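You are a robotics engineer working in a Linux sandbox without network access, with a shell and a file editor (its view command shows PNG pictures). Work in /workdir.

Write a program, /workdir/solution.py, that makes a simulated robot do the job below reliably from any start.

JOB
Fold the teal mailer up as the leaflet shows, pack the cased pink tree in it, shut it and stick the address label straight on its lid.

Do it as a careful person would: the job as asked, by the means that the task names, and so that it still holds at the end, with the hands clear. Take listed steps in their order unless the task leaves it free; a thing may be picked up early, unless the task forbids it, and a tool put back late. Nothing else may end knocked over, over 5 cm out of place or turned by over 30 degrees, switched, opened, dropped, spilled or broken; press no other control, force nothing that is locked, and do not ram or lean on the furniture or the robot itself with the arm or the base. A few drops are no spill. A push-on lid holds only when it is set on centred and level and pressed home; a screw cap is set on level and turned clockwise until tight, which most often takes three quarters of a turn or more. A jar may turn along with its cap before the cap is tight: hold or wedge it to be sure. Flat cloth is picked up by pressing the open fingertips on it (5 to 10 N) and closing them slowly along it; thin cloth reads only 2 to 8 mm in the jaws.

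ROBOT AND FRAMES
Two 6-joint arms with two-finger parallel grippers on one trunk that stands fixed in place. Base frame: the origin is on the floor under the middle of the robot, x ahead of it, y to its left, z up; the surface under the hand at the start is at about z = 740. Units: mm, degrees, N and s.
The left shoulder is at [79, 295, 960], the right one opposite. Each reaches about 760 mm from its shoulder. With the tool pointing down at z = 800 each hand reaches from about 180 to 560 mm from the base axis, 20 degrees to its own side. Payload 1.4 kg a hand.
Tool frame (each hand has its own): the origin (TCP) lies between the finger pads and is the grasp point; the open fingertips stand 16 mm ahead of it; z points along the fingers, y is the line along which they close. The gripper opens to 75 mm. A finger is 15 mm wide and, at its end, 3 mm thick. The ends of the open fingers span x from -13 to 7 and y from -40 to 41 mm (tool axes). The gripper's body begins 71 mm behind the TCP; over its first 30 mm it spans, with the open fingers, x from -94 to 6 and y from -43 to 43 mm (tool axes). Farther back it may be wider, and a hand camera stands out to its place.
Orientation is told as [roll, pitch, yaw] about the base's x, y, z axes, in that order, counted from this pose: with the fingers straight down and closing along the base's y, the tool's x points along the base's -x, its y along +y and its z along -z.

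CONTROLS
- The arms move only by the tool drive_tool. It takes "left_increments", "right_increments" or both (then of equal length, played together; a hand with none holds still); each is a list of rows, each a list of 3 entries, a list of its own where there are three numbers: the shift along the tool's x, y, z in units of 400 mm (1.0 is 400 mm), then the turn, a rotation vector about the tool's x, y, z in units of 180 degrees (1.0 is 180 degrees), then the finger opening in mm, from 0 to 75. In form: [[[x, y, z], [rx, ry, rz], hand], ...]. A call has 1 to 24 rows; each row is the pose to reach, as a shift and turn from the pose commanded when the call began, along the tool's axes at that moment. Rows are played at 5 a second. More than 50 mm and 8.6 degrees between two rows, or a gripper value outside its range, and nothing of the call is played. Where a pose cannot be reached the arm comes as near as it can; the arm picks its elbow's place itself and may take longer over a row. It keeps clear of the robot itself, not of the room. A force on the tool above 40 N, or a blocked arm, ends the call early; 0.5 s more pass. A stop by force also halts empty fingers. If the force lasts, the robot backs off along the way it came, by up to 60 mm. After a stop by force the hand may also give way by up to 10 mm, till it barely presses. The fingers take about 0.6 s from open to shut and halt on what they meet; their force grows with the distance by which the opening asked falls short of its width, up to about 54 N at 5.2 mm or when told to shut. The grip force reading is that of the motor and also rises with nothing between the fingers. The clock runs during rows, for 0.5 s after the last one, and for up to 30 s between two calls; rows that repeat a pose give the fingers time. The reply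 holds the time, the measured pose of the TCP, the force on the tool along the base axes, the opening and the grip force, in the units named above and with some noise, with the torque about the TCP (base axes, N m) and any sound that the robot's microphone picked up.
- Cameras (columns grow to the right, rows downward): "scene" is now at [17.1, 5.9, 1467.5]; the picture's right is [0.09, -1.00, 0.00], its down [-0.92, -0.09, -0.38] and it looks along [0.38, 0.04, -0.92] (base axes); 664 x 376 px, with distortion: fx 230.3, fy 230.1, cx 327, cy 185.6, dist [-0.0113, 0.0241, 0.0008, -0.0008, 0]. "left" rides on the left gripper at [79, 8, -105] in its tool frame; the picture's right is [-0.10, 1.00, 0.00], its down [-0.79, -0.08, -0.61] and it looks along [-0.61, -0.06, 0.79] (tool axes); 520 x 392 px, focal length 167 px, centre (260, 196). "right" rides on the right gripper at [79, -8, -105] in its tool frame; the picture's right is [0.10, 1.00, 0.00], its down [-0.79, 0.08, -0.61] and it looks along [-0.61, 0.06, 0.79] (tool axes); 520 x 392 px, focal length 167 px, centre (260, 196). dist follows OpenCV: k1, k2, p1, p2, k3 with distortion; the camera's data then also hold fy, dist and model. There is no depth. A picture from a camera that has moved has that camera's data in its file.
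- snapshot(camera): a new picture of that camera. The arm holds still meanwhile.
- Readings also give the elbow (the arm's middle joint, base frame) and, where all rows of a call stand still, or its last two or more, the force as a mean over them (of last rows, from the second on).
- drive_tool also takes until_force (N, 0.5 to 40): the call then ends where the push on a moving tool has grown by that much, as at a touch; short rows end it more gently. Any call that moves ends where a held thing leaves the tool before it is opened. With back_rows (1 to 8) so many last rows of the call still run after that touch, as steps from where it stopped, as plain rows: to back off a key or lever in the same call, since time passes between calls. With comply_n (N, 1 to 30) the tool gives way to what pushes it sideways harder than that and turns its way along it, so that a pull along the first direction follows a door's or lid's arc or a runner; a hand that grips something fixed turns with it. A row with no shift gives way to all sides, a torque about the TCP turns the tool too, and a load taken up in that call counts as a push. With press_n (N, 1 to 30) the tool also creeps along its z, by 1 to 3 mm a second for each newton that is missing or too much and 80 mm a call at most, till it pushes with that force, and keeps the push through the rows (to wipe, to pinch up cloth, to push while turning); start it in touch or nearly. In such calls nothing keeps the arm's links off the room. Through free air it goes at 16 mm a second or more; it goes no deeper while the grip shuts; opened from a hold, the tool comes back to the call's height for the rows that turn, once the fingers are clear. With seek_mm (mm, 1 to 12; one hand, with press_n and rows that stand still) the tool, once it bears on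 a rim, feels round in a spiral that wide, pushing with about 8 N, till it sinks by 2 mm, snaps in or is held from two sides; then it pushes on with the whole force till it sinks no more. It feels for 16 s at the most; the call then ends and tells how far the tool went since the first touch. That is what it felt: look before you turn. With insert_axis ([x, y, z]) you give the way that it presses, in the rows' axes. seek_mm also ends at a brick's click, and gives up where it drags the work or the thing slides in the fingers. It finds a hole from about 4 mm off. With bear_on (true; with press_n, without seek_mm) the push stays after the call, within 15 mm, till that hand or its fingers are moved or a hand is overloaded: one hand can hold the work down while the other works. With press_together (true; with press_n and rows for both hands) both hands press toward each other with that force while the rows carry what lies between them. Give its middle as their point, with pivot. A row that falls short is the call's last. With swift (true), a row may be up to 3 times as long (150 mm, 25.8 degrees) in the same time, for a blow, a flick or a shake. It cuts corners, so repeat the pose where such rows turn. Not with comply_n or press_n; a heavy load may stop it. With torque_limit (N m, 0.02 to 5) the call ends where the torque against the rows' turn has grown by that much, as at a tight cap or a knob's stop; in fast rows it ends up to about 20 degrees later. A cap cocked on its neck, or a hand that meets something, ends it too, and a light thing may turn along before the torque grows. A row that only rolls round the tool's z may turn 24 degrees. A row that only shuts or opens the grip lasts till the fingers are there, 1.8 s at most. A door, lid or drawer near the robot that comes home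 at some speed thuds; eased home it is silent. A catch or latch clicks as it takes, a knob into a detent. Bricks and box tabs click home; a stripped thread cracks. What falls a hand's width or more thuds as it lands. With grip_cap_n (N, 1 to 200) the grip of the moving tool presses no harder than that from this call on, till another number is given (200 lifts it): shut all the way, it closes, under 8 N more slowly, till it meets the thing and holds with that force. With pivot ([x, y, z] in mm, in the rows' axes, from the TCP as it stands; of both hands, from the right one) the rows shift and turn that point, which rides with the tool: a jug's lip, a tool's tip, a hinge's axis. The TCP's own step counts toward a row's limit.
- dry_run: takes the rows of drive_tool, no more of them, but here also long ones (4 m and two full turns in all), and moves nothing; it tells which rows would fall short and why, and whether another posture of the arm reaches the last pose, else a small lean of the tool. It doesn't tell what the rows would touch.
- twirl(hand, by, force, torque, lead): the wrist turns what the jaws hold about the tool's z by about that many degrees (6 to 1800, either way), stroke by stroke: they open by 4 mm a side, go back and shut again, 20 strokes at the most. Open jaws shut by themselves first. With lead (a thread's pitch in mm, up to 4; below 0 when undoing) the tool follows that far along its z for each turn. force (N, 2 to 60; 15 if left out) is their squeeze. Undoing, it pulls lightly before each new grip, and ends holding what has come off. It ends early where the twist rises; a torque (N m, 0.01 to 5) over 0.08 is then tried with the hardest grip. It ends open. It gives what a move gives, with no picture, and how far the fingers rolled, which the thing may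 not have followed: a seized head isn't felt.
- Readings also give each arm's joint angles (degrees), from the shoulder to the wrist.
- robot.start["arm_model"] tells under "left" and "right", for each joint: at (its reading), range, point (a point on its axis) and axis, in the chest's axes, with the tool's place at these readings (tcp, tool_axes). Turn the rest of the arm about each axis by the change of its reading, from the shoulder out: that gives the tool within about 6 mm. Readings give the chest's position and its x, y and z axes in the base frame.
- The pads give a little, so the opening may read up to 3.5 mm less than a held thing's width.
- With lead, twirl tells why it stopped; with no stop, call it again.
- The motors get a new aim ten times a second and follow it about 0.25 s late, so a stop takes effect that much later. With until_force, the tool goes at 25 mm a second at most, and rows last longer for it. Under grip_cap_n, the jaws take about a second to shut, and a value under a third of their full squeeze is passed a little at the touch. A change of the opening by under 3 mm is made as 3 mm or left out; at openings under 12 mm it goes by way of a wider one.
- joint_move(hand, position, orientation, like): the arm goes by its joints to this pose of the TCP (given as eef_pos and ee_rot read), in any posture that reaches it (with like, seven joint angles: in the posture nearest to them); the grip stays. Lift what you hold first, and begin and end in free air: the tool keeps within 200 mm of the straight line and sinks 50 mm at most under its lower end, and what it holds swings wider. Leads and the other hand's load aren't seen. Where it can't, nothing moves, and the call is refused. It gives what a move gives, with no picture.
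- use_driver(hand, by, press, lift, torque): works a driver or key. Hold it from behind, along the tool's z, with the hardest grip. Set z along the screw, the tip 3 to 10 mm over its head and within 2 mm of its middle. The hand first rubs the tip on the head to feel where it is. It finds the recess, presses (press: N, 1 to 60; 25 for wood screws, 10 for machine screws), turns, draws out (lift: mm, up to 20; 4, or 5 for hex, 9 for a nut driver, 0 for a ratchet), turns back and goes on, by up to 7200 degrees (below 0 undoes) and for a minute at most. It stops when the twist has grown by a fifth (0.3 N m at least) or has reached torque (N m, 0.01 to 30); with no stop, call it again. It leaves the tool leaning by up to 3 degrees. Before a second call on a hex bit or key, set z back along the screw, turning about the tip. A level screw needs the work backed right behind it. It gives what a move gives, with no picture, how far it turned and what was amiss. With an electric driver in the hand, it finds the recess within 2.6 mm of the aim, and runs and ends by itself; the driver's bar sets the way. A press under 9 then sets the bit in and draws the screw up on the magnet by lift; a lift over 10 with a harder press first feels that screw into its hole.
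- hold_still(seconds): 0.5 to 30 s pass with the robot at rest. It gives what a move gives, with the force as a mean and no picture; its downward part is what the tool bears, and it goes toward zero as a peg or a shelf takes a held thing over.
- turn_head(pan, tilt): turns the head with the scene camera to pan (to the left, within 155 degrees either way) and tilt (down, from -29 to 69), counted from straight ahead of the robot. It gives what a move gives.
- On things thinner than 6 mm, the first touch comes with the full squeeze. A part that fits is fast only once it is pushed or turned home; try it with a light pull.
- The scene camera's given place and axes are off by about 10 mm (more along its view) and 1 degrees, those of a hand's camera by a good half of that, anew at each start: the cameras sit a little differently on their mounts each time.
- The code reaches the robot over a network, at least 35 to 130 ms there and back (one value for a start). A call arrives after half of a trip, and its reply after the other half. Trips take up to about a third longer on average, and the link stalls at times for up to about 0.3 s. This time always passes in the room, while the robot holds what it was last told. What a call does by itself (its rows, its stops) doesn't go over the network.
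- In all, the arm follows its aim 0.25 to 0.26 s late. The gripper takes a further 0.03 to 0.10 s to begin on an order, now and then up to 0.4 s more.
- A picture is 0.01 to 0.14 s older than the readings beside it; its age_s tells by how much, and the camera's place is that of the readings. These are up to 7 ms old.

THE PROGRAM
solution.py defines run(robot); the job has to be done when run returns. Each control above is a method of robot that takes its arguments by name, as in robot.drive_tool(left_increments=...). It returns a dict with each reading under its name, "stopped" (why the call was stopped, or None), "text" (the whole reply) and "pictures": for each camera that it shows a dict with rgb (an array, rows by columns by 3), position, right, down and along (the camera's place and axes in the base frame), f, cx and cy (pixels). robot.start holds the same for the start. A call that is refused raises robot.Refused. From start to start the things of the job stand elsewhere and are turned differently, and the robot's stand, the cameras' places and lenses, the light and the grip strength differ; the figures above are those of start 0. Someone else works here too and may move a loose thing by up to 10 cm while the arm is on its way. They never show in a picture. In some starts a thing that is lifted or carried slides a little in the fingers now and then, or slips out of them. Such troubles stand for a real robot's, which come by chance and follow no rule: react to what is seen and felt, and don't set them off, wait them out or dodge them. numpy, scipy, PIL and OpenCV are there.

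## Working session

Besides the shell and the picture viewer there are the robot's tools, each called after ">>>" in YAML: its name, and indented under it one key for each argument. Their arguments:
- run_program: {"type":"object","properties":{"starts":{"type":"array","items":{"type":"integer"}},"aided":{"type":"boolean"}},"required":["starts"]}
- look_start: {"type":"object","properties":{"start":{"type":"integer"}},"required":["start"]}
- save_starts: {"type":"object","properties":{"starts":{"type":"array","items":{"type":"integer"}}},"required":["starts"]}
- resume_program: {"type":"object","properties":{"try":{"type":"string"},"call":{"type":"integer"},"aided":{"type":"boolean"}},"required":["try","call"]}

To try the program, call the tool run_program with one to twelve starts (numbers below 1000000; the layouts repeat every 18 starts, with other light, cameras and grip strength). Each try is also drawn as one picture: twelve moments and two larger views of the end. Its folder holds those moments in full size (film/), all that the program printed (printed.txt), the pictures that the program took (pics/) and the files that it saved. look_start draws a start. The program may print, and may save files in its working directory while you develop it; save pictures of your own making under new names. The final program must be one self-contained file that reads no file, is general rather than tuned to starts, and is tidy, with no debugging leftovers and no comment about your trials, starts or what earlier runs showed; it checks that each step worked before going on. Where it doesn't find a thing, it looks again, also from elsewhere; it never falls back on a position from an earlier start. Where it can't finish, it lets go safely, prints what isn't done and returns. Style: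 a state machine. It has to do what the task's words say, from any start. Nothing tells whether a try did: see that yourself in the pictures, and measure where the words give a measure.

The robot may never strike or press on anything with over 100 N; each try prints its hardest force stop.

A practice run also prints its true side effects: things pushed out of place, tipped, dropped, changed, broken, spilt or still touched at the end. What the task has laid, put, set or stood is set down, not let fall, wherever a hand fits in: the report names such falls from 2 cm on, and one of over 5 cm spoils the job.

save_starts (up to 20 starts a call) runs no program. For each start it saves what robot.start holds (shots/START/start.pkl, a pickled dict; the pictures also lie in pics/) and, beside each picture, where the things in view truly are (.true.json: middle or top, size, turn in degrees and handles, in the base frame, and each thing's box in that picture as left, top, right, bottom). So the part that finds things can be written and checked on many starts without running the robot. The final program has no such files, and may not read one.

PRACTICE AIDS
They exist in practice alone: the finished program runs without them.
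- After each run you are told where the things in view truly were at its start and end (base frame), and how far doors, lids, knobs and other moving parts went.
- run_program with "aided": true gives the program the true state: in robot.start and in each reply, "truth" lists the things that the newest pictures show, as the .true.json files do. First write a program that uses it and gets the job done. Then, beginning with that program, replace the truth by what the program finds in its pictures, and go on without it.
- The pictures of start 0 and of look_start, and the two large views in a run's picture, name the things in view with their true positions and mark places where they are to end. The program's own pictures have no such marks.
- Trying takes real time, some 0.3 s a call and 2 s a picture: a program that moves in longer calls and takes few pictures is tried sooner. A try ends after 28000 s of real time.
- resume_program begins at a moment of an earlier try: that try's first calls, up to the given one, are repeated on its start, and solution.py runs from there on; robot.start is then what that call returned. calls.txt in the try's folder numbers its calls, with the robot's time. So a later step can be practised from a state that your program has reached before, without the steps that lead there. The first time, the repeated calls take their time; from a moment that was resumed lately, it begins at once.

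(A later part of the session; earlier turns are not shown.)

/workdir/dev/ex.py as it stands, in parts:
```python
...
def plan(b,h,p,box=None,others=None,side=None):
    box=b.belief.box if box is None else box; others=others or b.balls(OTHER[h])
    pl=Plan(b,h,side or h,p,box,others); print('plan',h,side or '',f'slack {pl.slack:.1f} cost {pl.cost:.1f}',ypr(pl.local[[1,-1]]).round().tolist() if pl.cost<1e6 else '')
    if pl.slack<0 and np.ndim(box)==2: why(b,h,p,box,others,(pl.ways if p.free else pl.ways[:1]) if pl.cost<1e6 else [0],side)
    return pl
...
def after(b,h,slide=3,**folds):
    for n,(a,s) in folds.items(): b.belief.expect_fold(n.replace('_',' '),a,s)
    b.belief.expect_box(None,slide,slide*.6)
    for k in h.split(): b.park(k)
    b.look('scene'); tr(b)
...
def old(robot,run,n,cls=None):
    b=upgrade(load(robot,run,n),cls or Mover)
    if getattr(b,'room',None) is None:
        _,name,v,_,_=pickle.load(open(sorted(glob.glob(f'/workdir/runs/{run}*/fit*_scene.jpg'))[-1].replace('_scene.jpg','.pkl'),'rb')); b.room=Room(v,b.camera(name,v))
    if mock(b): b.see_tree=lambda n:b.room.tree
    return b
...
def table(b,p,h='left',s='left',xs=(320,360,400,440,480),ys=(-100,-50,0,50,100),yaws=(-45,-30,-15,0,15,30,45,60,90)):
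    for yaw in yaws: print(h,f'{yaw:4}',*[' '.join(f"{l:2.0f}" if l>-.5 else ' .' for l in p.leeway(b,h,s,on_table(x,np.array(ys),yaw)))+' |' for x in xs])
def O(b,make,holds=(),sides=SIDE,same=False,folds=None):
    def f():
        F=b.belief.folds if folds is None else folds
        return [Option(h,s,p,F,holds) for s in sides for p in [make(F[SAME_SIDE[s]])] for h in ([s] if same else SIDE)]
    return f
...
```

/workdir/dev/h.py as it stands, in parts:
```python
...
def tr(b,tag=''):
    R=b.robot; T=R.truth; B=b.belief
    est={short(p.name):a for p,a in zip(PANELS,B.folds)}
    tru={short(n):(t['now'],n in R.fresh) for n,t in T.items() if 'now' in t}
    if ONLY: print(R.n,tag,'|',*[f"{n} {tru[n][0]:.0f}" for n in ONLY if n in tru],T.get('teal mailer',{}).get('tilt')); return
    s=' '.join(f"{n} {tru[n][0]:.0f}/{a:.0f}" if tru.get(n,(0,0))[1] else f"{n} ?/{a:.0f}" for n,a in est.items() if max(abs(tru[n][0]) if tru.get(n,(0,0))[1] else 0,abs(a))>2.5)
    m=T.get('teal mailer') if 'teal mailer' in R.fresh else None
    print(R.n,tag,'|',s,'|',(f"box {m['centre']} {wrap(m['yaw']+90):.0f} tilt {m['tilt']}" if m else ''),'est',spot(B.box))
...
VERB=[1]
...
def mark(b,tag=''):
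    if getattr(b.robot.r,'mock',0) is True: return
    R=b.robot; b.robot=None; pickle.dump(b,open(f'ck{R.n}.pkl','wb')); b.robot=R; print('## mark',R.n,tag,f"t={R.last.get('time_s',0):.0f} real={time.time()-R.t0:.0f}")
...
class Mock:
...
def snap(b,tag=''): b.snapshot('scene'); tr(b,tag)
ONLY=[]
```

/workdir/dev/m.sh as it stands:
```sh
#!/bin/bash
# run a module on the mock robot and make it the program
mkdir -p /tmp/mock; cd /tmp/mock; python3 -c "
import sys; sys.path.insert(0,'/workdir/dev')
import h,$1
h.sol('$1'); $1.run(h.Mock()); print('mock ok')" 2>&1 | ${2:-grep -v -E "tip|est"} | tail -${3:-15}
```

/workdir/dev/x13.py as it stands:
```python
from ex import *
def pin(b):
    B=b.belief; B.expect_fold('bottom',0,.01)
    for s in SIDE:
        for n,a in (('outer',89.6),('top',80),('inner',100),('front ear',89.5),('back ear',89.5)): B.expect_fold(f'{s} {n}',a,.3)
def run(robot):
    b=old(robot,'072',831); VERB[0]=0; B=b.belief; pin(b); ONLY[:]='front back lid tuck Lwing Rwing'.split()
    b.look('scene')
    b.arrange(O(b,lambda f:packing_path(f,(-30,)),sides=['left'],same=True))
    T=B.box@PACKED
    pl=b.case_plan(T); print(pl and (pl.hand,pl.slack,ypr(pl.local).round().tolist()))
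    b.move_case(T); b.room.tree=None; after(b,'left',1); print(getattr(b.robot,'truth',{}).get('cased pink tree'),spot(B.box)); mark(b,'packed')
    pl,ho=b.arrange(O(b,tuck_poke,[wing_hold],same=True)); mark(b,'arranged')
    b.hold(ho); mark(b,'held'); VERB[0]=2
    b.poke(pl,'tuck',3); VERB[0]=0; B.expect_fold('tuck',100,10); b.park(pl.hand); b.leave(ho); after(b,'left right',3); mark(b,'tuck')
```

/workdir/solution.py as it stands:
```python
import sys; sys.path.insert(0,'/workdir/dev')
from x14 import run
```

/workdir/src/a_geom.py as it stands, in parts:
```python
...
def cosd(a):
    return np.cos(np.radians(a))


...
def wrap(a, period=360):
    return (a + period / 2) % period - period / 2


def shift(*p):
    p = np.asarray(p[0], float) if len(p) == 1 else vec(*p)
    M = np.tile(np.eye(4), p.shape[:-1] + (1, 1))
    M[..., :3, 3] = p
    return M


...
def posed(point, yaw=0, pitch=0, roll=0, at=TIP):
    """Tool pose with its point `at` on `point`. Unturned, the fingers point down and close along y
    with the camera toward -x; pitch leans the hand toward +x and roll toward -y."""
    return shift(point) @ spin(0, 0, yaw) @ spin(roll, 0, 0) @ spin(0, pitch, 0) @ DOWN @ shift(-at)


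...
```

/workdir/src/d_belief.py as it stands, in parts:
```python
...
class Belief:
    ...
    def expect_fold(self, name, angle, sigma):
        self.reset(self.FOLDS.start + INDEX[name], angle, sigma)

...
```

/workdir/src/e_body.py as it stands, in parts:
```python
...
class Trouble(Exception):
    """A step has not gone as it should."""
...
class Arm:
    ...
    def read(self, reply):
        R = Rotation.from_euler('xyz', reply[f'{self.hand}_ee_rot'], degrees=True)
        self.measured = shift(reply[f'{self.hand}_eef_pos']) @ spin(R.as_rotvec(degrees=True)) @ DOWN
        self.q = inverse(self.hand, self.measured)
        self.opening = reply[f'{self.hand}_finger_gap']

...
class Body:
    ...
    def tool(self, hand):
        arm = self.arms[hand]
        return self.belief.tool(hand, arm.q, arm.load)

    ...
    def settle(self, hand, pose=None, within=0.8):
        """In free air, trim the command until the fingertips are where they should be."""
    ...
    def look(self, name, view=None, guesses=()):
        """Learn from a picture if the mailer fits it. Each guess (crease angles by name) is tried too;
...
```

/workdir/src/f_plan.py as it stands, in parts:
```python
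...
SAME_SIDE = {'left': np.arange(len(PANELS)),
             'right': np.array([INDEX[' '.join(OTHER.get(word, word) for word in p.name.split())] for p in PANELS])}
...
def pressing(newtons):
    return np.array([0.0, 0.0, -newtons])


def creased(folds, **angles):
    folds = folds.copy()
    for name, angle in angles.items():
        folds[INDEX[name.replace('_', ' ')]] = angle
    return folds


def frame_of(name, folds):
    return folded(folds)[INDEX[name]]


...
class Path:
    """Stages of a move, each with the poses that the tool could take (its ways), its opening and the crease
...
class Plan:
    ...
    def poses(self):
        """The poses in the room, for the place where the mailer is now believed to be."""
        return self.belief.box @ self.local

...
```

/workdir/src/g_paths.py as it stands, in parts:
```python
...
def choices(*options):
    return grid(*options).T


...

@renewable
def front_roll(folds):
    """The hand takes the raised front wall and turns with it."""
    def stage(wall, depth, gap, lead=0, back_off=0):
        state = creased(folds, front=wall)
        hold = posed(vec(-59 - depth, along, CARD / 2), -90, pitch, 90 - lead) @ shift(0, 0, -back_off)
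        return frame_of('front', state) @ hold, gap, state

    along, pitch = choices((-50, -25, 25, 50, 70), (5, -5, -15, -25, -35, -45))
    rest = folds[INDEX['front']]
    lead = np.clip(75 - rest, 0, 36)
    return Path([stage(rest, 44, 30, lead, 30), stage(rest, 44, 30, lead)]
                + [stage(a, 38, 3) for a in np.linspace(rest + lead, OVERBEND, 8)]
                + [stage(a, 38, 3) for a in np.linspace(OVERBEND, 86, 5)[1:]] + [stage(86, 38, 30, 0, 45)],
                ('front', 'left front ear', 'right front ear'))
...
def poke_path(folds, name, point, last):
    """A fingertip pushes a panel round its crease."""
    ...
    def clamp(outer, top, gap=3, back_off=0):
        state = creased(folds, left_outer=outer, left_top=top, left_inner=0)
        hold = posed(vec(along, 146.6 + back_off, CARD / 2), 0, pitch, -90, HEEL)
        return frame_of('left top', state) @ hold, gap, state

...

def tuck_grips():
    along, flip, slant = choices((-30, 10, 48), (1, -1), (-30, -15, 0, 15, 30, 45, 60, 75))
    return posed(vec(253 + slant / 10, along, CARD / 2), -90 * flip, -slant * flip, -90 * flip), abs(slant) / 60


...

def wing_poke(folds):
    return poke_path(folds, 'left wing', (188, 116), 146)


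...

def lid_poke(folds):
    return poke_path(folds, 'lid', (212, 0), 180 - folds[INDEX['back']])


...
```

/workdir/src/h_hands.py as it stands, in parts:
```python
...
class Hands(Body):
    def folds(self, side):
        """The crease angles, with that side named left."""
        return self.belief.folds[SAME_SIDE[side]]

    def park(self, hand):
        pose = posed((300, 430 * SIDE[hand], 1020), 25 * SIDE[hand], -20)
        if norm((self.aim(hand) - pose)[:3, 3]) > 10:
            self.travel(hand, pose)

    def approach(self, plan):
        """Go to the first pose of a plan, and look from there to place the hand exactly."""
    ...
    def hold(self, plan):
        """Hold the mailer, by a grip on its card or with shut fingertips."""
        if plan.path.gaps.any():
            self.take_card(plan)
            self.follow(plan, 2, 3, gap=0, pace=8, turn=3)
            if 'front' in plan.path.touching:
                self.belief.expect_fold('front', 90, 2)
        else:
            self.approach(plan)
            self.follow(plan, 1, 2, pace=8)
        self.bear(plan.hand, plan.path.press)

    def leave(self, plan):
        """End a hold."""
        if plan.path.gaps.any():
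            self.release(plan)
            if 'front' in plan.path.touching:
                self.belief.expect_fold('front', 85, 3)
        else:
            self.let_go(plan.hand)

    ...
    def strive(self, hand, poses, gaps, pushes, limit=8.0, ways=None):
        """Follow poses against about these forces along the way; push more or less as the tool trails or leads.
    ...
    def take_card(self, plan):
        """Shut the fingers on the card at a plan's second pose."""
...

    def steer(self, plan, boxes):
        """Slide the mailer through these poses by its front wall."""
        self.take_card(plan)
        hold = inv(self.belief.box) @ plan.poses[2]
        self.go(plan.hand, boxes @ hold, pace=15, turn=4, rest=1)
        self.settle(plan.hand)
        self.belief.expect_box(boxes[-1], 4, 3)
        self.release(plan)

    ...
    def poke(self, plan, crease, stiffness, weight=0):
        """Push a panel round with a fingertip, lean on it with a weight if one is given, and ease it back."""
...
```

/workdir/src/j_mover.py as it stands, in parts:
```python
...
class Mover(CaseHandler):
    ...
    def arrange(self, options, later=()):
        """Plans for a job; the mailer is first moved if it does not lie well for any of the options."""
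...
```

```bash
cd /workdir; python3 - <<'E'
s=open('src/g_paths.py').read()
a=s.index("@renewable\ndef wing_hold"); b=s.index("def wing_poke")
s=s[:a]+'''@renewable
def wing_hold(folds, passing=()):
    """The hand takes the lid across the crease of a flat wing, clear of the tuck flap's way."""
    along, flip, slant = choices((180, 192, 204), (1, -1), (30, 40, 50, 60, 70))
    take = frame_of('lid', folds) @ posed(vec(along, 64, CARD / 2), -90 * flip, -slant * flip, -90 * flip)
    return Path([(take @ shift(0, 0, -75), 34, folds), (take, 34, folds), (take, 3, folds)], ('lid', 'left wing'),
                bias=-along / 30, press=4, passing=passing, contact=PAD)


def tuck_poke(folds, along=-20, last=125):
    return poke_path(folds, 'tuck', (274, along), last)


'''+s[b:]
open('src/g_paths.py','w').write(s)
E
cat > dev/t33.py <<'E'
from x13 import *
b=old(Mock(),'073',897); B=b.belief; F=creased(B.folds,lid=0,tuck=0,left_wing=0,right_wing=0)
pk=tuck_poke(F); table(b,pk,'right','right',yaws=(-45,-30,-15,0,15))
p=wing_hold(F,[f[SAME_SIDE['right']] for f in pk.folds[1::2]]); print('hold',p.slack[0].reshape(6,5).round()); table(b,p,yaws=(-30,-15,0,15,30))
E
cd dev; python3 t33.py; ./m.sh x14 "grep -v est" 22
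```

```text
right  -45 40 41 40 35 30 | 41 42 41 40 34 | 37 37 36 34 31 | 34 31 30 28 25 | 29 28 23 21 18 |
right  -30 39 39 38 36 33 | 38 38 33 30 27 | 33 32 31 28 23 | 26 26 24 22 17 | 19 18 17 13  8 |
right  -15 36 36 34 31 27 | 30 30 28 25 21 | 24 23 21 18 13 | 15 15 13  8  1 |  3  2  .  .  . |
right    0 28 27 25 22 17 | 21 20 18 14  8 | 12 11  7  1  . |  .  .  .  .  . |  .  .  .  .  . |
right   15 15 17 14  8  . |  6  7  1  .  . |  .  .  .  .  . |  .  .  .  .  . |  .  .  .  .  . |
hold [[-12. -12.  -4.   3.   3.]
 [  6.   8.   8.   1.   6.]
 [-11.  -9.  -6.   1.   6.]
 [  1.   6.   8.  10.   6.]
 [ -9.  -6.  -6.  -4.   1.]
 [ -0.   3.   5.   8.  10.]]
left  -30  .  .  .  .  . |  .  .  .  .  . |  .  .  .  .  . |  .  .  .  .  . |  .  .  .  .  . |
left  -15 22 19 11  6  3 | 15 10  3  .  . |  3  .  .  .  . |  .  .  .  .  . |  .  .  .  .  . |
left    0 29 27 25 23 15 | 29 26 25 20 11 | 26 26 24 15  6 | 18 17 15  7  . | 14 11  8  .  . |
left   15 38 34 29 26 19 | 38 33 28 26 22 | 37 32 28 26 25 | 32 32 28 26 25 | 27 28 28 25 21 |
left   30 16 16 16 17 19 | 29 27 27 28 27 | 37 35 36 32 27 | 40 40 37 32 28 | 40 38 37 32 29 |
 use left left 3 [[-75.0, -50.0, -40.0], [-75.0, -50.0, -20.0]] hold [ 70.1 -64.  145.9] [-90.  50.  -4.] 6 at [357.  -19.8  10.4]
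932  | None
mock ok
```

```bash
cd /workdir; python3 - <<'E'
s=open('dev/h.py').read()
s=s.replace("""T.get('teal mailer',{}).get('tilt')); return""","""*([] if not (m:=T.get('teal mailer')) else [f"box {m['centre'][0]:.0f} {m['centre'][1]:.0f} {wrap(m['yaw']+90):.0f} t{m['tilt']}"])); return""")
open('dev/h.py','w').write(s)
E
dev/m.sh x14 "grep -v est" 3
```

```text
 use left left 3 [[-75.0, -50.0, -40.0], [-75.0, -50.0, -20.0]] hold [ 70.1 -64.  145.9] [-90.  50.  -4.] 6 at [357.  -19.8  10.4]
932  |
mock ok
```

>>> resume_program:
  try: "073_start8"
  call: 897
  aided: true

```text
start 8: the program ran to its end; ended at 1609 s after 49 calls; force stops 0; side effects: none; picture: runs/075_start8/film.png
truly, at the start (base frame, mm): teal mailer middle [401.0, 14.0, 741.0], turned -96.0 degrees; cased pink tree middle [578.0, 191.0, 760.0], turned 142.0 degrees; teal mailer inside top [405.0, 14.0, 743.0], turned -96.0 degrees; address label middle [566.0, -280.0, 815.0], turned -73.0 degrees; orange carnelian tree middle [371.0, 485.0, 772.0], turned -90.0 degrees; yellow citrine tree middle [406.0, 425.0, 772.0], turned -90.0 degrees; purple amethyst tree middle [451.0, 485.0, 772.0], turned -90.0 degrees; blue sodalite tree middle [486.0, 425.0, 772.0], turned -90.0 degrees; stepped side middle [483.0, 551.0, 850.0], turned -90.0 degrees; stepped side middle [483.0, 599.0, 850.0], turned -90.0 degrees; slotted block middle [484.0, 575.0, 750.0], turned -90.0 degrees; green aventurine tree middle [536.0, 485.0, 772.0], turned -90.0 degrees; new roller middle [531.0, -750.0, 766.0], turned -90.0 degrees; roller cradle middle [531.0, -745.0, 752.0], turned -90.0 degrees; red garnet tree middle [571.0, 425.0, 772.0], turned -90.0 degrees; teal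 mailer left inner wall middle [421.0, 195.0, 741.0], turned to 0.0 degrees (shut 90.0, open 0.0)
truly, at the end (base frame, mm): teal mailer middle [354.0, -13.0, 741.0], turned -79.0 degrees; cased pink tree middle [354.0, -11.0, 763.0], turned 101.0 degrees; teal mailer inside top [358.0, -12.0, 743.0], turned -79.0 degrees; address label middle [566.0, -280.0, 815.0], turned -73.0 degrees; orange carnelian tree middle [371.0, 485.0, 772.0], turned -90.0 degrees; yellow citrine tree middle [406.0, 425.0, 772.0], turned -90.0 degrees; purple amethyst tree middle [451.0, 485.0, 772.0], turned -90.0 degrees; blue sodalite tree middle [486.0, 425.0, 772.0], turned -90.0 degrees; stepped side middle [483.0, 551.0, 850.0], turned -90.0 degrees; stepped side middle [483.0, 599.0, 850.0], turned -90.0 degrees; green aventurine tree middle [536.0, 485.0, 772.0], turned -90.0 degrees; slotted block middle [484.0, 575.0, 750.0], turned -90.0 degrees; red garnet tree middle [571.0, 425.0, 772.0], turned -90.0 degrees; teal mailer right lid wing middle [439.0, -97.0, 858.0], turned to 0.5 degrees (shut 90.0, open 0.0); teal mailer left lid wing middle [401.0, 96.0, 858.0], turned to 0.5 degrees (shut 90.0, open 0.0); teal mailer right wall top middle [370.0, -97.0, 800.0], turned to 80.4 degrees (shut 90.0, open 0.0)
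truly, parts that move: teal mailer left inner wall turns from 90 (shut) to 0 (open) degrees: 0 at the start, 0 to 100.1 on the way, 100.1 at the end; teal mailer right lid wing turns from 90 (shut) to 0 (open) degrees: 0 at the start, -0.1 to 1.6 on the way, 0.5 at the end; teal mailer left lid wing turns from 90 (shut) to 0 (open) degrees: 0.5 at the start, 0.5 to 0.5 on the way, 0.5 at the end; teal mailer right wall top turns from 90 (shut) to 0 (open) degrees: 80.4 at the start, 80.4 to 80.4 on the way, 80.4 at the end; teal mailer tuck flap turns from 90 (shut) to 0 (open) degrees: 0 at the start, 0 to 128.6 on the way, 73.9 at the end; teal mailer lid turns from 90 (shut) to 0 (open) degrees: 0.2 at the start, 0.2 to 2.7 on the way, 0.7 at the end; teal mailer right outer wall turns from 90 (shut) to 0 (open) degrees: 89.6 at the start, 89.6 to 89.6 on the way, 89.6 at the end; teal mailer right inner wall turns from 90 (shut) to 0 (open) degrees: 98.8 at the start, 98.8 to 98.8 on the way, 98.8 at the end
 use left left 3 [[-75.0, -50.0, -40.0], [-75.0, -50.0, -20.0]] hold [ 70.1 -64.  145.9] [-90.  50.  -4.] 6 at [357.  -19.8  10.4]
## mark 909 held t=1570 real=23
   fit 912 left 1.00 29
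912  | lid 0 tuck 0 Lwing 0 Rwing -0 box 356 -12 10 t0
   fit 913 scene 0.85 158
913  | lid 0 tuck 0 Lwing 0 Rwing -0 box 356 -12 10 t0
917 lag 0.5 push 0.0 gap 0.0 tip [ 81.8 -21.4 218.4] | lid 0 tuck 0 Lwing 0 Rwing -0 box 356 -12 10 t0
919 lag 4.5 push 1.5 gap 0.0 tip [ 72.6 -21.3 218.9] | lid 1 tuck 7 Lwing 0 Rwing 0 box 355 -13 11 t0
921 lag 9.1 push 2.9 gap 0.0 tip [ 65.  -22.8 215.8] | lid 2 tuck 12 Lwing 0 Rwing 1 box 353 -15 12 t0
923 lag 6.9 push 4.0 gap 0.0 tip [ 62.7 -23.2 215.3] | lid 2 tuck 14 Lwing 0 Rwing 1 box 353 -15 12 t0
925 lag 5.7 push 4.8 gap 0.0 tip [ 61.7 -23.1 214.6] | lid 2 tuck 14 Lwing 0 Rwing 1 box 353 -15 12 t0
927 lag 3.2 push 5.5 gap 0.0 tip [ 59.7 -23.3 212.9] | lid 3 tuck 17 Lwing 0 Rwing 1 box 352 -15 13 t0
929 lag -8.1 push 6.6 gap 0.0 tip [ 40.6 -21.1 198.8] | lid 3 tuck 56 Lwing 0 Rwing 1 box 352 -15 13 t0
931 lag -16.7 push 6.4 gap 0.0 tip [ 23.4 -17.1 182.8] | lid 2 tuck 90 Lwing 0 Rwing 2 box 352 -15 13 t0
933 lag -18.1 push 5.0 gap 0.0 tip [ 20.4 -15.  166.1] | lid 2 tuck 110 Lwing 0 Rwing 2 box 353 -15 12 t0
935 lag -8.8 push 3.2 gap 0.0 tip [ 26.1 -18.4 159.9] | lid 1 tuck 118 Lwing 0 Rwing 2 box 353 -14 12 t0
937 lag -2.4 push 2.4 gap 0.0 tip [ 31.9 -19.9 152.6] | lid 1 tuck 129 Lwing 0 Rwing 2 box 353 -14 12 t0
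946  | lid 1 tuck 74 Lwing 0 Rwing 0 box 354 -13 11 t0
## mark 946 tuck t=1608 real=118
```

```bash
cd /workdir; python3 - <<'E'
s=open('src/g_paths.py').read()
a=s.index("def tuck_grips"); b=s.index("@renewable\ndef wing_hold")
s=s[:a]+s[b:]
a=s.index("@renewable\ndef tuck_roll"); b=s.index("def lid_poke")
s=s[:a]+'''@renewable
def tuck_clamp(folds, passing=()):
    """One finger goes down behind the lid while the other takes the bent tuck flap round; the two then
    press the flap flat on the lid, and hold the lid upright."""
    along, flip, pitch, lean = choices((-35, -10, 15), (1, -1), (-45, -30, -15, 0, 15, 30, 45), (0, -12))
    rest, bend = folds[INDEX['lid']], folds[INDEX['tuck']]

    def stage(depth, gap, tuck, clear=0, lean=lean, lid=rest):
        state = creased(folds, lid=lid, tuck=max(tuck, bend))
        pose = posed(vec(231.5 - depth, along, -clear), -90 * flip, pitch, -flip * (90 + lean), HEEL)
        return frame_of('lid', state) @ pose @ shift(0, -0.52 * gap * flip, 0), gap, state

    first = min(-40 * cosd(bend) - 16, -8)
    return Path([stage(first - 35, 46, 0, 9), stage(first, 46, 0, 9), stage(8, 44, 102, 7), stage(22, 38, 120, 2),
                 stage(38, 36, 137, 0, 0), stage(42, 18, 160, 0, 0), stage(42, 5, 176, 0, 0, 6)],
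                ('lid', 'tuck'), bias=abs(pitch) / 40 - lean / 20, press=5, passing=[creased(f, tuck=176, lid=6) for f in passing],
                contact=PAD)


'''+s[b:]
s=s.replace('''def wing_poke(folds):
    return poke_path(folds, 'left wing', (188, 116), 146)''','''def wing_poke(folds):
    """Made for the lid as the other hand holds it."""
    return poke_path(creased(folds, tuck=176, lid=6), 'left wing', (185, 116), 148)''')
open('src/g_paths.py','w').write(s)
E
cat > dev/t33.py <<'E'
from x13 import *
b=old(Mock(),'075',946); B=b.belief; print(B.folds[[3,4]]); F=creased(B.folds,lid=0,tuck=74,left_wing=0,right_wing=0)
pk=wing_poke(F); print(pk.slack.max(1)); table(b,pk,'right','right',yaws=(-45,-30,-15,0,15))
p=tuck_clamp(F,[f[SAME_SIDE['right']] for f in pk.folds[1::2]]); print('hold',p.slack[0].reshape(6,14).round()); table(b,p,yaws=(-45,-30,-15,0,15,30))
E
cd dev; python3 t33.py
```

```text
[ -0.3 102.3]
[18.1  4.1  4.1  4.1  4.1  4.1  4.1  4.1  4.1  4.1]
right  -45 28 32 32 32 32 | 35 36 36 36 32 | 40 37 38 37 36 | 37 36 36 41 39 | 23 30 38 39 39 |
right  -30 29 33 33 33 33 | 35 30 36 36 36 | 36 36 36 37 38 | 23 30 34 33 35 | 22 25 29 27 30 |
right  -15 36 35 33 33 35 | 36 33 34 34 32 | 26 29 29 28 26 | 22 22 22 20 19 | 20 20 18 11  7 |
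right    0 30 34 31 29 26 | 28 27 29 24 21 | 20 22 27 26 24 | 19 20 21 20 18 |  8 10 11 10  7 |
right   15 22 27 28 28 25 | 16 20 22 20 17 |  7 12 12 10  6 |  .  .  .  .  . |  .  .  .  .  . |
hold [[-19. -19.  -1.  -1.   0.   0.  -5.  -5.  -9.  -9. -11. -11. -13. -13.]
 [ -5.  -5.   1.   1.   8.   8.  13.  13.   1.   1. -18. -18. -30. -30.]
 [-11. -11.  18.  18.  15.  15.   6.   6.  -5.  -5. -14. -14. -20. -20.]
 [  4.   4.  14.  14.  22.  22.  10.  10.  -2.  -2. -10. -10. -20. -20.]
 [  5.   5.  16.  16.  26.  26.   8.   8.  -4.  -4. -16. -16. -23. -23.]
 [-12. -12.  12.  12.  17.  17.   8.   8.  -3.  -3.  -7.  -7. -20. -20.]]
left  -45  .  6 11 13 17 |  .  .  4 10 17 |  .  .  .  8 16 |  .  .  .  1 15 |  .  .  .  .  8 |
left  -30 12 18 18 19 18 |  .  9 12 14 15 |  .  .  2  8 10 |  .  .  .  .  2 |  .  .  .  .  . |
left  -15 22 26 29 29 23 | 15 20 24 25 20 |  5 12 16 19 16 |  .  .  6  9 10 |  .  .  .  .  . |
left    0 28 32 35 37 36 | 23 27 30 32 33 | 17 21 25 27 28 |  8 14 18 20 21 |  .  3  9 12 13 |
left   15 32 36 39 38 35 | 28 32 35 38 39 | 23 27 31 33 34 | 17 22 25 28 29 |  8 14 19 21 22 |
left   30 33 35 35 36 37 | 31 35 39 39 38 | 27 31 35 37 39 | 21 26 30 33 34 | 15 21 24 27 29 |
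```

```bash
cd /workdir; python3 - <<'E'
s=open('src/g_paths.py').read()
s=s.replace('''    first = min(-40 * cosd(bend) - 16, -8)
    return Path([stage(first - 35, 46, 0, 9), stage(first, 46, 0, 9), stage(8''','''    return Path([stage(-55, 46, 0, 9), stage(-24, 46, 0, 9), stage(8''')
s=s.replace("(-45, -30, -15, 0, 15, 30, 45), (0, -12))","(-40, -28, -15, 0, 15), (0, -12))")
open('src/g_paths.py','w').write(s)
s=open('src/h_hands.py').read()
s=s.replace('''        if plan.path.gaps.any():
            self.take_card(plan)
''','''        if 'tuck' in plan.path.touching:
            self.clamp(plan)
        elif plan.path.gaps.any():
            self.take_card(plan)
''')
s=s.replace('''        """End a hold."""
        if plan.path.gaps.any():
''','''        """End a hold."""
        if 'tuck' in plan.path.touching:
            self.unclamp(plan)
        elif plan.path.gaps.any():
''')
s=s.replace('''    def steer(self''','''    def clamp(self, plan):
        """Press the tuck flap flat on the lid."""
        hand = plan.hand
        self.approach(plan)
        self.settle(hand, plan.poses[1])
        self.strive(hand, plan.poses[2:5], plan.path.gaps[2:5], (1, 2.5, 3), 10, 3 * [pressing(1)])
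        self.go(hand, plan.poses[5:], (18, 0), pressing(4), sliding=True, pace=4, rest=5, grip_cap_n=45)
        self.belief.expect_fold('tuck', 176, 2)
        self.belief.expect_fold('lid', 6, 4)
        if not 2 < self.arms[hand].opening < 14:
            raise Trouble('the tuck flap has not folded')

    def unclamp(self, plan):
        """Open the hand round the tuck flap as it springs back, and lift it off."""
        hand, aside = plan.hand, np.sign((inv(plan.local[-1]) @ plan.local[1])[1, 3])
        wide = self.tool(hand) @ shift(0, 30 * aside, 0)
        self.go(hand, self.tool(hand))
        self.go(hand, wide @ shift(0, 0, -12), 75, pace=6, rest=2, grip_cap_n=200)
        self.go(hand, wide @ shift(0, 0, -70))
        self.belief.expect_fold('tuck', 104, 4)

    def steer(self''')
open('src/h_hands.py','w').write(s)
E
cat > dev/x15.py <<'E'
from x13 import *
def run(robot):
    b=old(robot,'075',946); VERB[0]=0; B=b.belief; ONLY[:]='lid tuck Lwing Rwing'.split(); B.expect_fold('tuck',74,5); b.look('scene')
    for s in SIDE:
        pl,ho=b.arrange(O(b,wing_poke,[tuck_clamp],same=True,sides=[s]),[O(b,wing_poke,[tuck_clamp],same=True,sides=[OTHER[s]])()]); VERB[0]=2
        b.hold(ho); snap(b,f'held {b.arms[ho.hand].opening}'); mark(b,'held')
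        b.poke(pl,'left wing',3); VERB[0]=0; B.expect_fold(f'{s} wing',85,5); b.park(pl.hand); b.leave(ho); after(b,'left right',3); mark(b,s)
E
dev/m.sh x15 "grep -v est" 22
```

```text
 use left left 2 [[45.0, 40.0, -50.0], [45.0, 0.0, -50.0]] hold [ 53.7 -10.4 202.1] [ 90. -40.   2.] 9 at [356.9 -19.9  10.9]
960 held 2.2 |
985  |
 use right right 1 [[-15.0, 10.0, 60.0], [-15.0, -20.0, 60.0]] hold [ 38.2   9.2 198.1] [-90. -15.   4.] 10 at [356.9 -19.9  10.9]
998 held 2.2 |
1021  |
mock ok
```

>>> resume_program:
  try: "075_start8"
  call: 946
  aided: true

```text
start 8: the program ran to its end; ended at 1758 s after 119 calls; force stops 0; side effects: none; picture: runs/076_start8/film.png
truly, at the start (base frame, mm): teal mailer middle [401.0, 14.0, 741.0], turned -96.0 degrees; cased pink tree middle [578.0, 191.0, 760.0], turned 142.0 degrees; teal mailer inside top [405.0, 14.0, 743.0], turned -96.0 degrees; address label middle [566.0, -280.0, 815.0], turned -73.0 degrees; orange carnelian tree middle [371.0, 485.0, 772.0], turned -90.0 degrees; yellow citrine tree middle [406.0, 425.0, 772.0], turned -90.0 degrees; purple amethyst tree middle [451.0, 485.0, 772.0], turned -90.0 degrees; blue sodalite tree middle [486.0, 425.0, 772.0], turned -90.0 degrees; stepped side middle [483.0, 551.0, 850.0], turned -90.0 degrees; stepped side middle [483.0, 599.0, 850.0], turned -90.0 degrees; slotted block middle [484.0, 575.0, 750.0], turned -90.0 degrees; green aventurine tree middle [536.0, 485.0, 772.0], turned -90.0 degrees; new roller middle [531.0, -750.0, 766.0], turned -90.0 degrees; roller cradle middle [531.0, -745.0, 752.0], turned -90.0 degrees; red garnet tree middle [571.0, 425.0, 772.0], turned -90.0 degrees; teal mailer left inner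 wall middle [421.0, 195.0, 741.0], turned to 0.0 degrees (shut 90.0, open 0.0)
truly, at the end (base frame, mm): teal mailer middle [376.0, -2.0, 741.0], turned -87.0 degrees; cased pink tree middle [378.0, 2.0, 763.0], turned 91.0 degrees; teal mailer inside top [380.0, -2.0, 743.0], turned -87.0 degrees; address label middle [566.0, -280.0, 815.0], turned -73.0 degrees; orange carnelian tree middle [371.0, 485.0, 772.0], turned -90.0 degrees; yellow citrine tree middle [406.0, 425.0, 772.0], turned -90.0 degrees; purple amethyst tree middle [451.0, 485.0, 772.0], turned -90.0 degrees; blue sodalite tree middle [486.0, 425.0, 772.0], turned -90.0 degrees; stepped side middle [483.0, 551.0, 850.0], turned -90.0 degrees; stepped side middle [483.0, 599.0, 850.0], turned -90.0 degrees; green aventurine tree middle [536.0, 485.0, 772.0], turned -90.0 degrees; slotted block middle [484.0, 575.0, 750.0], turned -90.0 degrees; red garnet tree middle [571.0, 425.0, 772.0], turned -90.0 degrees; teal mailer right lid wing middle [438.0, -95.0, 859.0], turned to 31.1 degrees (shut 90.0, open 0.0); teal mailer left lid wing middle [421.0, 84.0, 860.0], turned to 69.5 degrees (shut 90.0, open 0.0); teal mailer right wall top middle [380.0, -87.0, 800.0], turned to 80.5 degrees (shut 90.0, open 0.0)
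truly, parts that move: teal mailer left inner wall turns from 90 (shut) to 0 (open) degrees: 0 at the start, 0 to 100.1 on the way, 100 at the end; teal mailer right lid wing turns from 90 (shut) to 0 (open) degrees: 0 at the start, -0.1 to 64.5 on the way, 31.1 at the end; teal mailer left lid wing turns from 90 (shut) to 0 (open) degrees: 0.5 at the start, 0.5 to 118.5 on the way, 69.5 at the end; teal mailer right wall top turns from 90 (shut) to 0 (open) degrees: 80.4 at the start, 80.4 to 80.5 on the way, 80.5 at the end; teal mailer tuck flap turns from 90 (shut) to 0 (open) degrees: 0 at the start, 0 to 172 on the way, 102.5 at the end; teal mailer lid turns from 90 (shut) to 0 (open) degrees: 0.2 at the start, -1.9 to 6.8 on the way, -1.3 at the end; teal mailer right outer wall turns from 90 (shut) to 0 (open) degrees: 89.6 at the start, 89.6 to 89.6 on the way, 89.6 at the end; teal mailer right inner wall turns from 90 (shut) to 0 (open) degrees: 98.8 at the start, 98.7 to 98.8 on the way, 98.7 at the end
 lid 7 tuck 172 Lwing 118 Rwing 0 box 355 -25 9 t0
995 lag 4.0 push 3.8 gap 0.0 tip [ 33.8  55.3 112.8] | lid 7 tuck 172 Lwing 118 Rwing 0 box 355 -25 9 t0
997 lag 3.4 push 4.3 gap 0.0 tip [ 34.3  55.  112.6] | lid 7 tuck 172 Lwing 118 Rwing 0 box 355 -25 9 t0
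999 lag 3.3 push 4.5 gap 0.0 tip [ 34.3  54.9 112.7] | lid 7 tuck 172 Lwing 118 Rwing 0 box 356 -26 9 t0
1008  | lid -2 tuck 99 Lwing 70 Rwing 0 box 370 -23 15 t0
## mark 1008 left t=1684 real=129
 use right right 0 [[15.0, -20.0, 60.0], [-15.0, -20.0, 60.0]] hold [ 70.7   9.7 200.5] [-90. -28.  -6.] 10 at [362.  -30.4  14.7]
   fit 1011 left 0.80 172
1011  | lid -1 tuck 99 Lwing 70 Rwing 0 box 370 -23 15 t0
1020 lag -3.6 push 1.0 gap 43.4 tip [ 61.5  11.9 165.5] | lid -0 tuck 110 Lwing 70 Rwing 0 box 370 -23 15 t0
1022 lag -2.8 push 1.8 gap 37.6 tip [ 56.2  12.3 152.6] | lid 0 tuck 126 Lwing 70 Rwing 0 box 370 -23 15 t0
1024 lag -2.4 push 1.8 gap 34.4 tip [ 54.8  12.8 137.2] | lid 2 tuck 141 Lwing 70 Rwing 0 box 370 -23 15 t0
1027 held 8.4 | lid 4 tuck 172 Lwing 70 Rwing 0 box 365 -25 15 t0
## mark 1027 held t=1713 real=161
   fit 1030 right 0.72 184
1030  | lid 4 tuck 172 Lwing 70 Rwing 0 box 365 -24 15 t0
1036 lag -1.1 push 0.0 gap 0.0 tip [  78.4 -116.3  121.3] | lid 4 tuck 172 Lwing 70 Rwing 0 box 365 -24 15 t0
1038 lag -0.3 push 0.5 gap 0.0 tip [  67.  -114.4  122.1] | lid 4 tuck 172 Lwing 70 Rwing 8 box 365 -24 15 t0
1040 lag 4.6 push 0.9 gap 0.0 tip [  60.1 -112.1  122.4] | lid 4 tuck 172 Lwing 70 Rwing 14 box 364 -24 14 t0
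1042 lag 3.7 push 1.7 gap 0.0 tip [  59.2 -111.8  123.3] | lid 4 tuck 172 Lwing 70 Rwing 14 box 363 -24 14 t0
1044 lag 4.9 push 2.7 gap 0.0 tip [  52.8 -103.9  124.1] | lid 5 tuck 172 Lwing 70 Rwing 25 box 362 -23 13 t0
1046 lag 2.5 push 3.5 gap 0.0 tip [  50.9 -102.1  124.5] | lid 5 tuck 172 Lwing 70 Rwing 28 box 361 -23 13 t0
1048 lag 4.2 push 4.2 gap 0.0 tip [ 46.8 -94.5 126.2] | lid 5 tuck 172 Lwing 70 Rwing 47 box 360 -23 12 t0
1050 lag 6.3 push 4.5 gap 0.0 tip [ 47.1 -87.  127. ] | lid 5 tuck 172 Lwing 70 Rwing 64 box 360 -22 12 t0
1052 lag 6.0 push 4.5 gap 0.0 tip [ 58.4 -81.2 128.5] | lid 5 tuck 172 Lwing 70 Rwing 47 box 360 -20 12 t0
1054 lag -3.2 push 4.5 gap 0.0 tip [ 64.5 -69.3 130.4] | lid 5 tuck 172 Lwing 70 Rwing 50 box 358 -14 13 t0
1056 lag -10.3 push 3.8 gap 0.0 tip [ 70.9 -63.3 130.2] | lid 5 tuck 172 Lwing 70 Rwing 52 box 359 -12 13 t0
   fit 1065 scene 0.46 88
1065  | lid -1 tuck 102 Lwing 70 Rwing 31 box 376 -2 3 t0
## mark 1065 right t=1758 real=247
```

```bash
cd /workdir; grep -v "fit " runs/076_start8/printed.txt | head -32 | cut -c1-150
```

```text
 use left left 2 [[45.0, 40.0, -50.0], [45.0, 0.0, -50.0]] hold [ 52.8 -10.4 202.1] [ 90. -40.   2.] 9 at [357.2 -20.   10.9]
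950  | lid 1 tuck 74 Lwing 0 Rwing 0 box 354 -13 11 t0
959 lag -1.7 push 1.0 gap 43.4 tip [ 51.6 -11.3 168.5] | lid 1 tuck 108 Lwing 0 Rwing 0 box 354 -13 11 t0
961 lag -0.9 push 2.2 gap 37.8 tip [ 47.3 -11.2 155.5] | lid 2 tuck 124 Lwing 0 Rwing 0 box 354 -13 11 t0
963 lag -5.0 push 2.5 gap 35.2 tip [ 45.8 -11.  135.4] | lid 4 tuck 141 Lwing 0 Rwing 0 box 354 -13 11 t0
966 held 9.2 | lid 6 tuck 172 Lwing 0 Rwing 0 box 344 -16 10 t0
## mark 966 held t=1637 real=34
968  | lid 6 tuck 172 Lwing 0 Rwing 0 box 344 -16 10 t0
975 lag 0.2 push 0.0 gap 0.0 tip [ 63.5 117.6 125. ] | lid 6 tuck 172 Lwing 0 Rwing 0 box 344 -16 10 t0
977 lag 3.0 push 0.8 gap 0.0 tip [ 53.6 116.  124.7] | lid 6 tuck 172 Lwing 8 Rwing 0 box 344 -16 10 t0
979 lag 5.0 push 1.7 gap 0.0 tip [ 45.2 110.1 123.7] | lid 6 tuck 172 Lwing 17 Rwing 0 box 343 -17 11 t0
981 lag 2.0 push 2.7 gap 0.0 tip [ 42.6 108.7 123.6] | lid 6 tuck 172 Lwing 22 Rwing 0 box 343 -17 11 t0
983 lag -0.2 push 3.5 gap 0.0 tip [ 31.4 100.8 123.6] | lid 6 tuck 172 Lwing 45 Rwing 0 box 343 -17 11 t0
985 lag -1.0 push 3.8 gap 0.0 tip [ 26.5  89.5 123.3] | lid 6 tuck 172 Lwing 68 Rwing 0 box 343 -18 11 t0
987 lag -3.4 push 3.7 gap 0.0 tip [ 20.9  76.5 125.8] | lid 6 tuck 172 Lwing 96 Rwing 0 box 343 -18 11 t0
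989 lag -2.7 push 2.9 gap 0.0 tip [ 24.5  66.1 125.3] | lid 6 tuck 172 Lwing 118 Rwing 0 box 343 -18 11 t0
991 lag 2.2 push 2.6 gap 0.0 tip [ 28.3  60.6 121.1] | lid 6 tuck 172 Lwing 118 Rwing 0 box 349 -22 10 t0
993 lag 4.4 push 3.2 gap 0.0 tip [ 33.5  55.5 112.7] | lid 7 tuck 172 Lwing 118 Rwing 0 box 355 -25 9 t0
995 lag 4.0 push 3.8 gap 0.0 tip [ 33.8  55.3 112.8] | lid 7 tuck 172 Lwing 118 Rwing 0 box 355 -25 9 t0
997 lag 3.4 push 4.3 gap 0.0 tip [ 34.3  55.  112.6] | lid 7 tuck 172 Lwing 118 Rwing 0 box 355 -25 9 t0
999 lag 3.3 push 4.5 gap 0.0 tip [ 34.3  54.9 112.7] | lid 7 tuck 172 Lwing 118 Rwing 0 box 356 -26 9 t0
1008  | lid -2 tuck 99 Lwing 70 Rwing 0 box 370 -23 15 t0
## mark 1008 left t=1684 real=129
 use right right 0 [[15.0, -20.0, 60.0], [-15.0, -20.0, 60.0]] hold [ 70.7   9.7 200.5] [-90. -28.  -6.] 10 at [362.  -30.4  14.7]
1011  | lid -1 tuck 99 Lwing 70 Rwing 0 box 370 -23 15 t0
1020 lag -3.6 push 1.0 gap 43.4 tip [ 61.5  11.9 165.5] | lid -0 tuck 110 Lwing 70 Rwing 0 box 370 -23 15 t0
1022 lag -2.8 push 1.8 gap 37.6 tip [ 56.2  12.3 152.6] | lid 0 tuck 126 Lwing 70 Rwing 0 box 370 -23 15 t0
1024 lag -2.4 push 1.8 gap 34.4 tip [ 54.8  12.8 137.2] | lid 2 tuck 141 Lwing 70 Rwing 0 box 370 -23 15 t0
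1027 held 8.4 | lid 4 tuck 172 Lwing 70 Rwing 0 box 365 -25 15 t0
## mark 1027 held t=1713 real=161
1030  | lid 4 tuck 172 Lwing 70 Rwing 0 box 365 -24 15 t0
1036 lag -1.1 push 0.0 gap 0.0 tip [  78.4 -116.3  121.3] | lid 4 tuck 172 Lwing 70 Rwing 0 box 365 -24 15 t0
```

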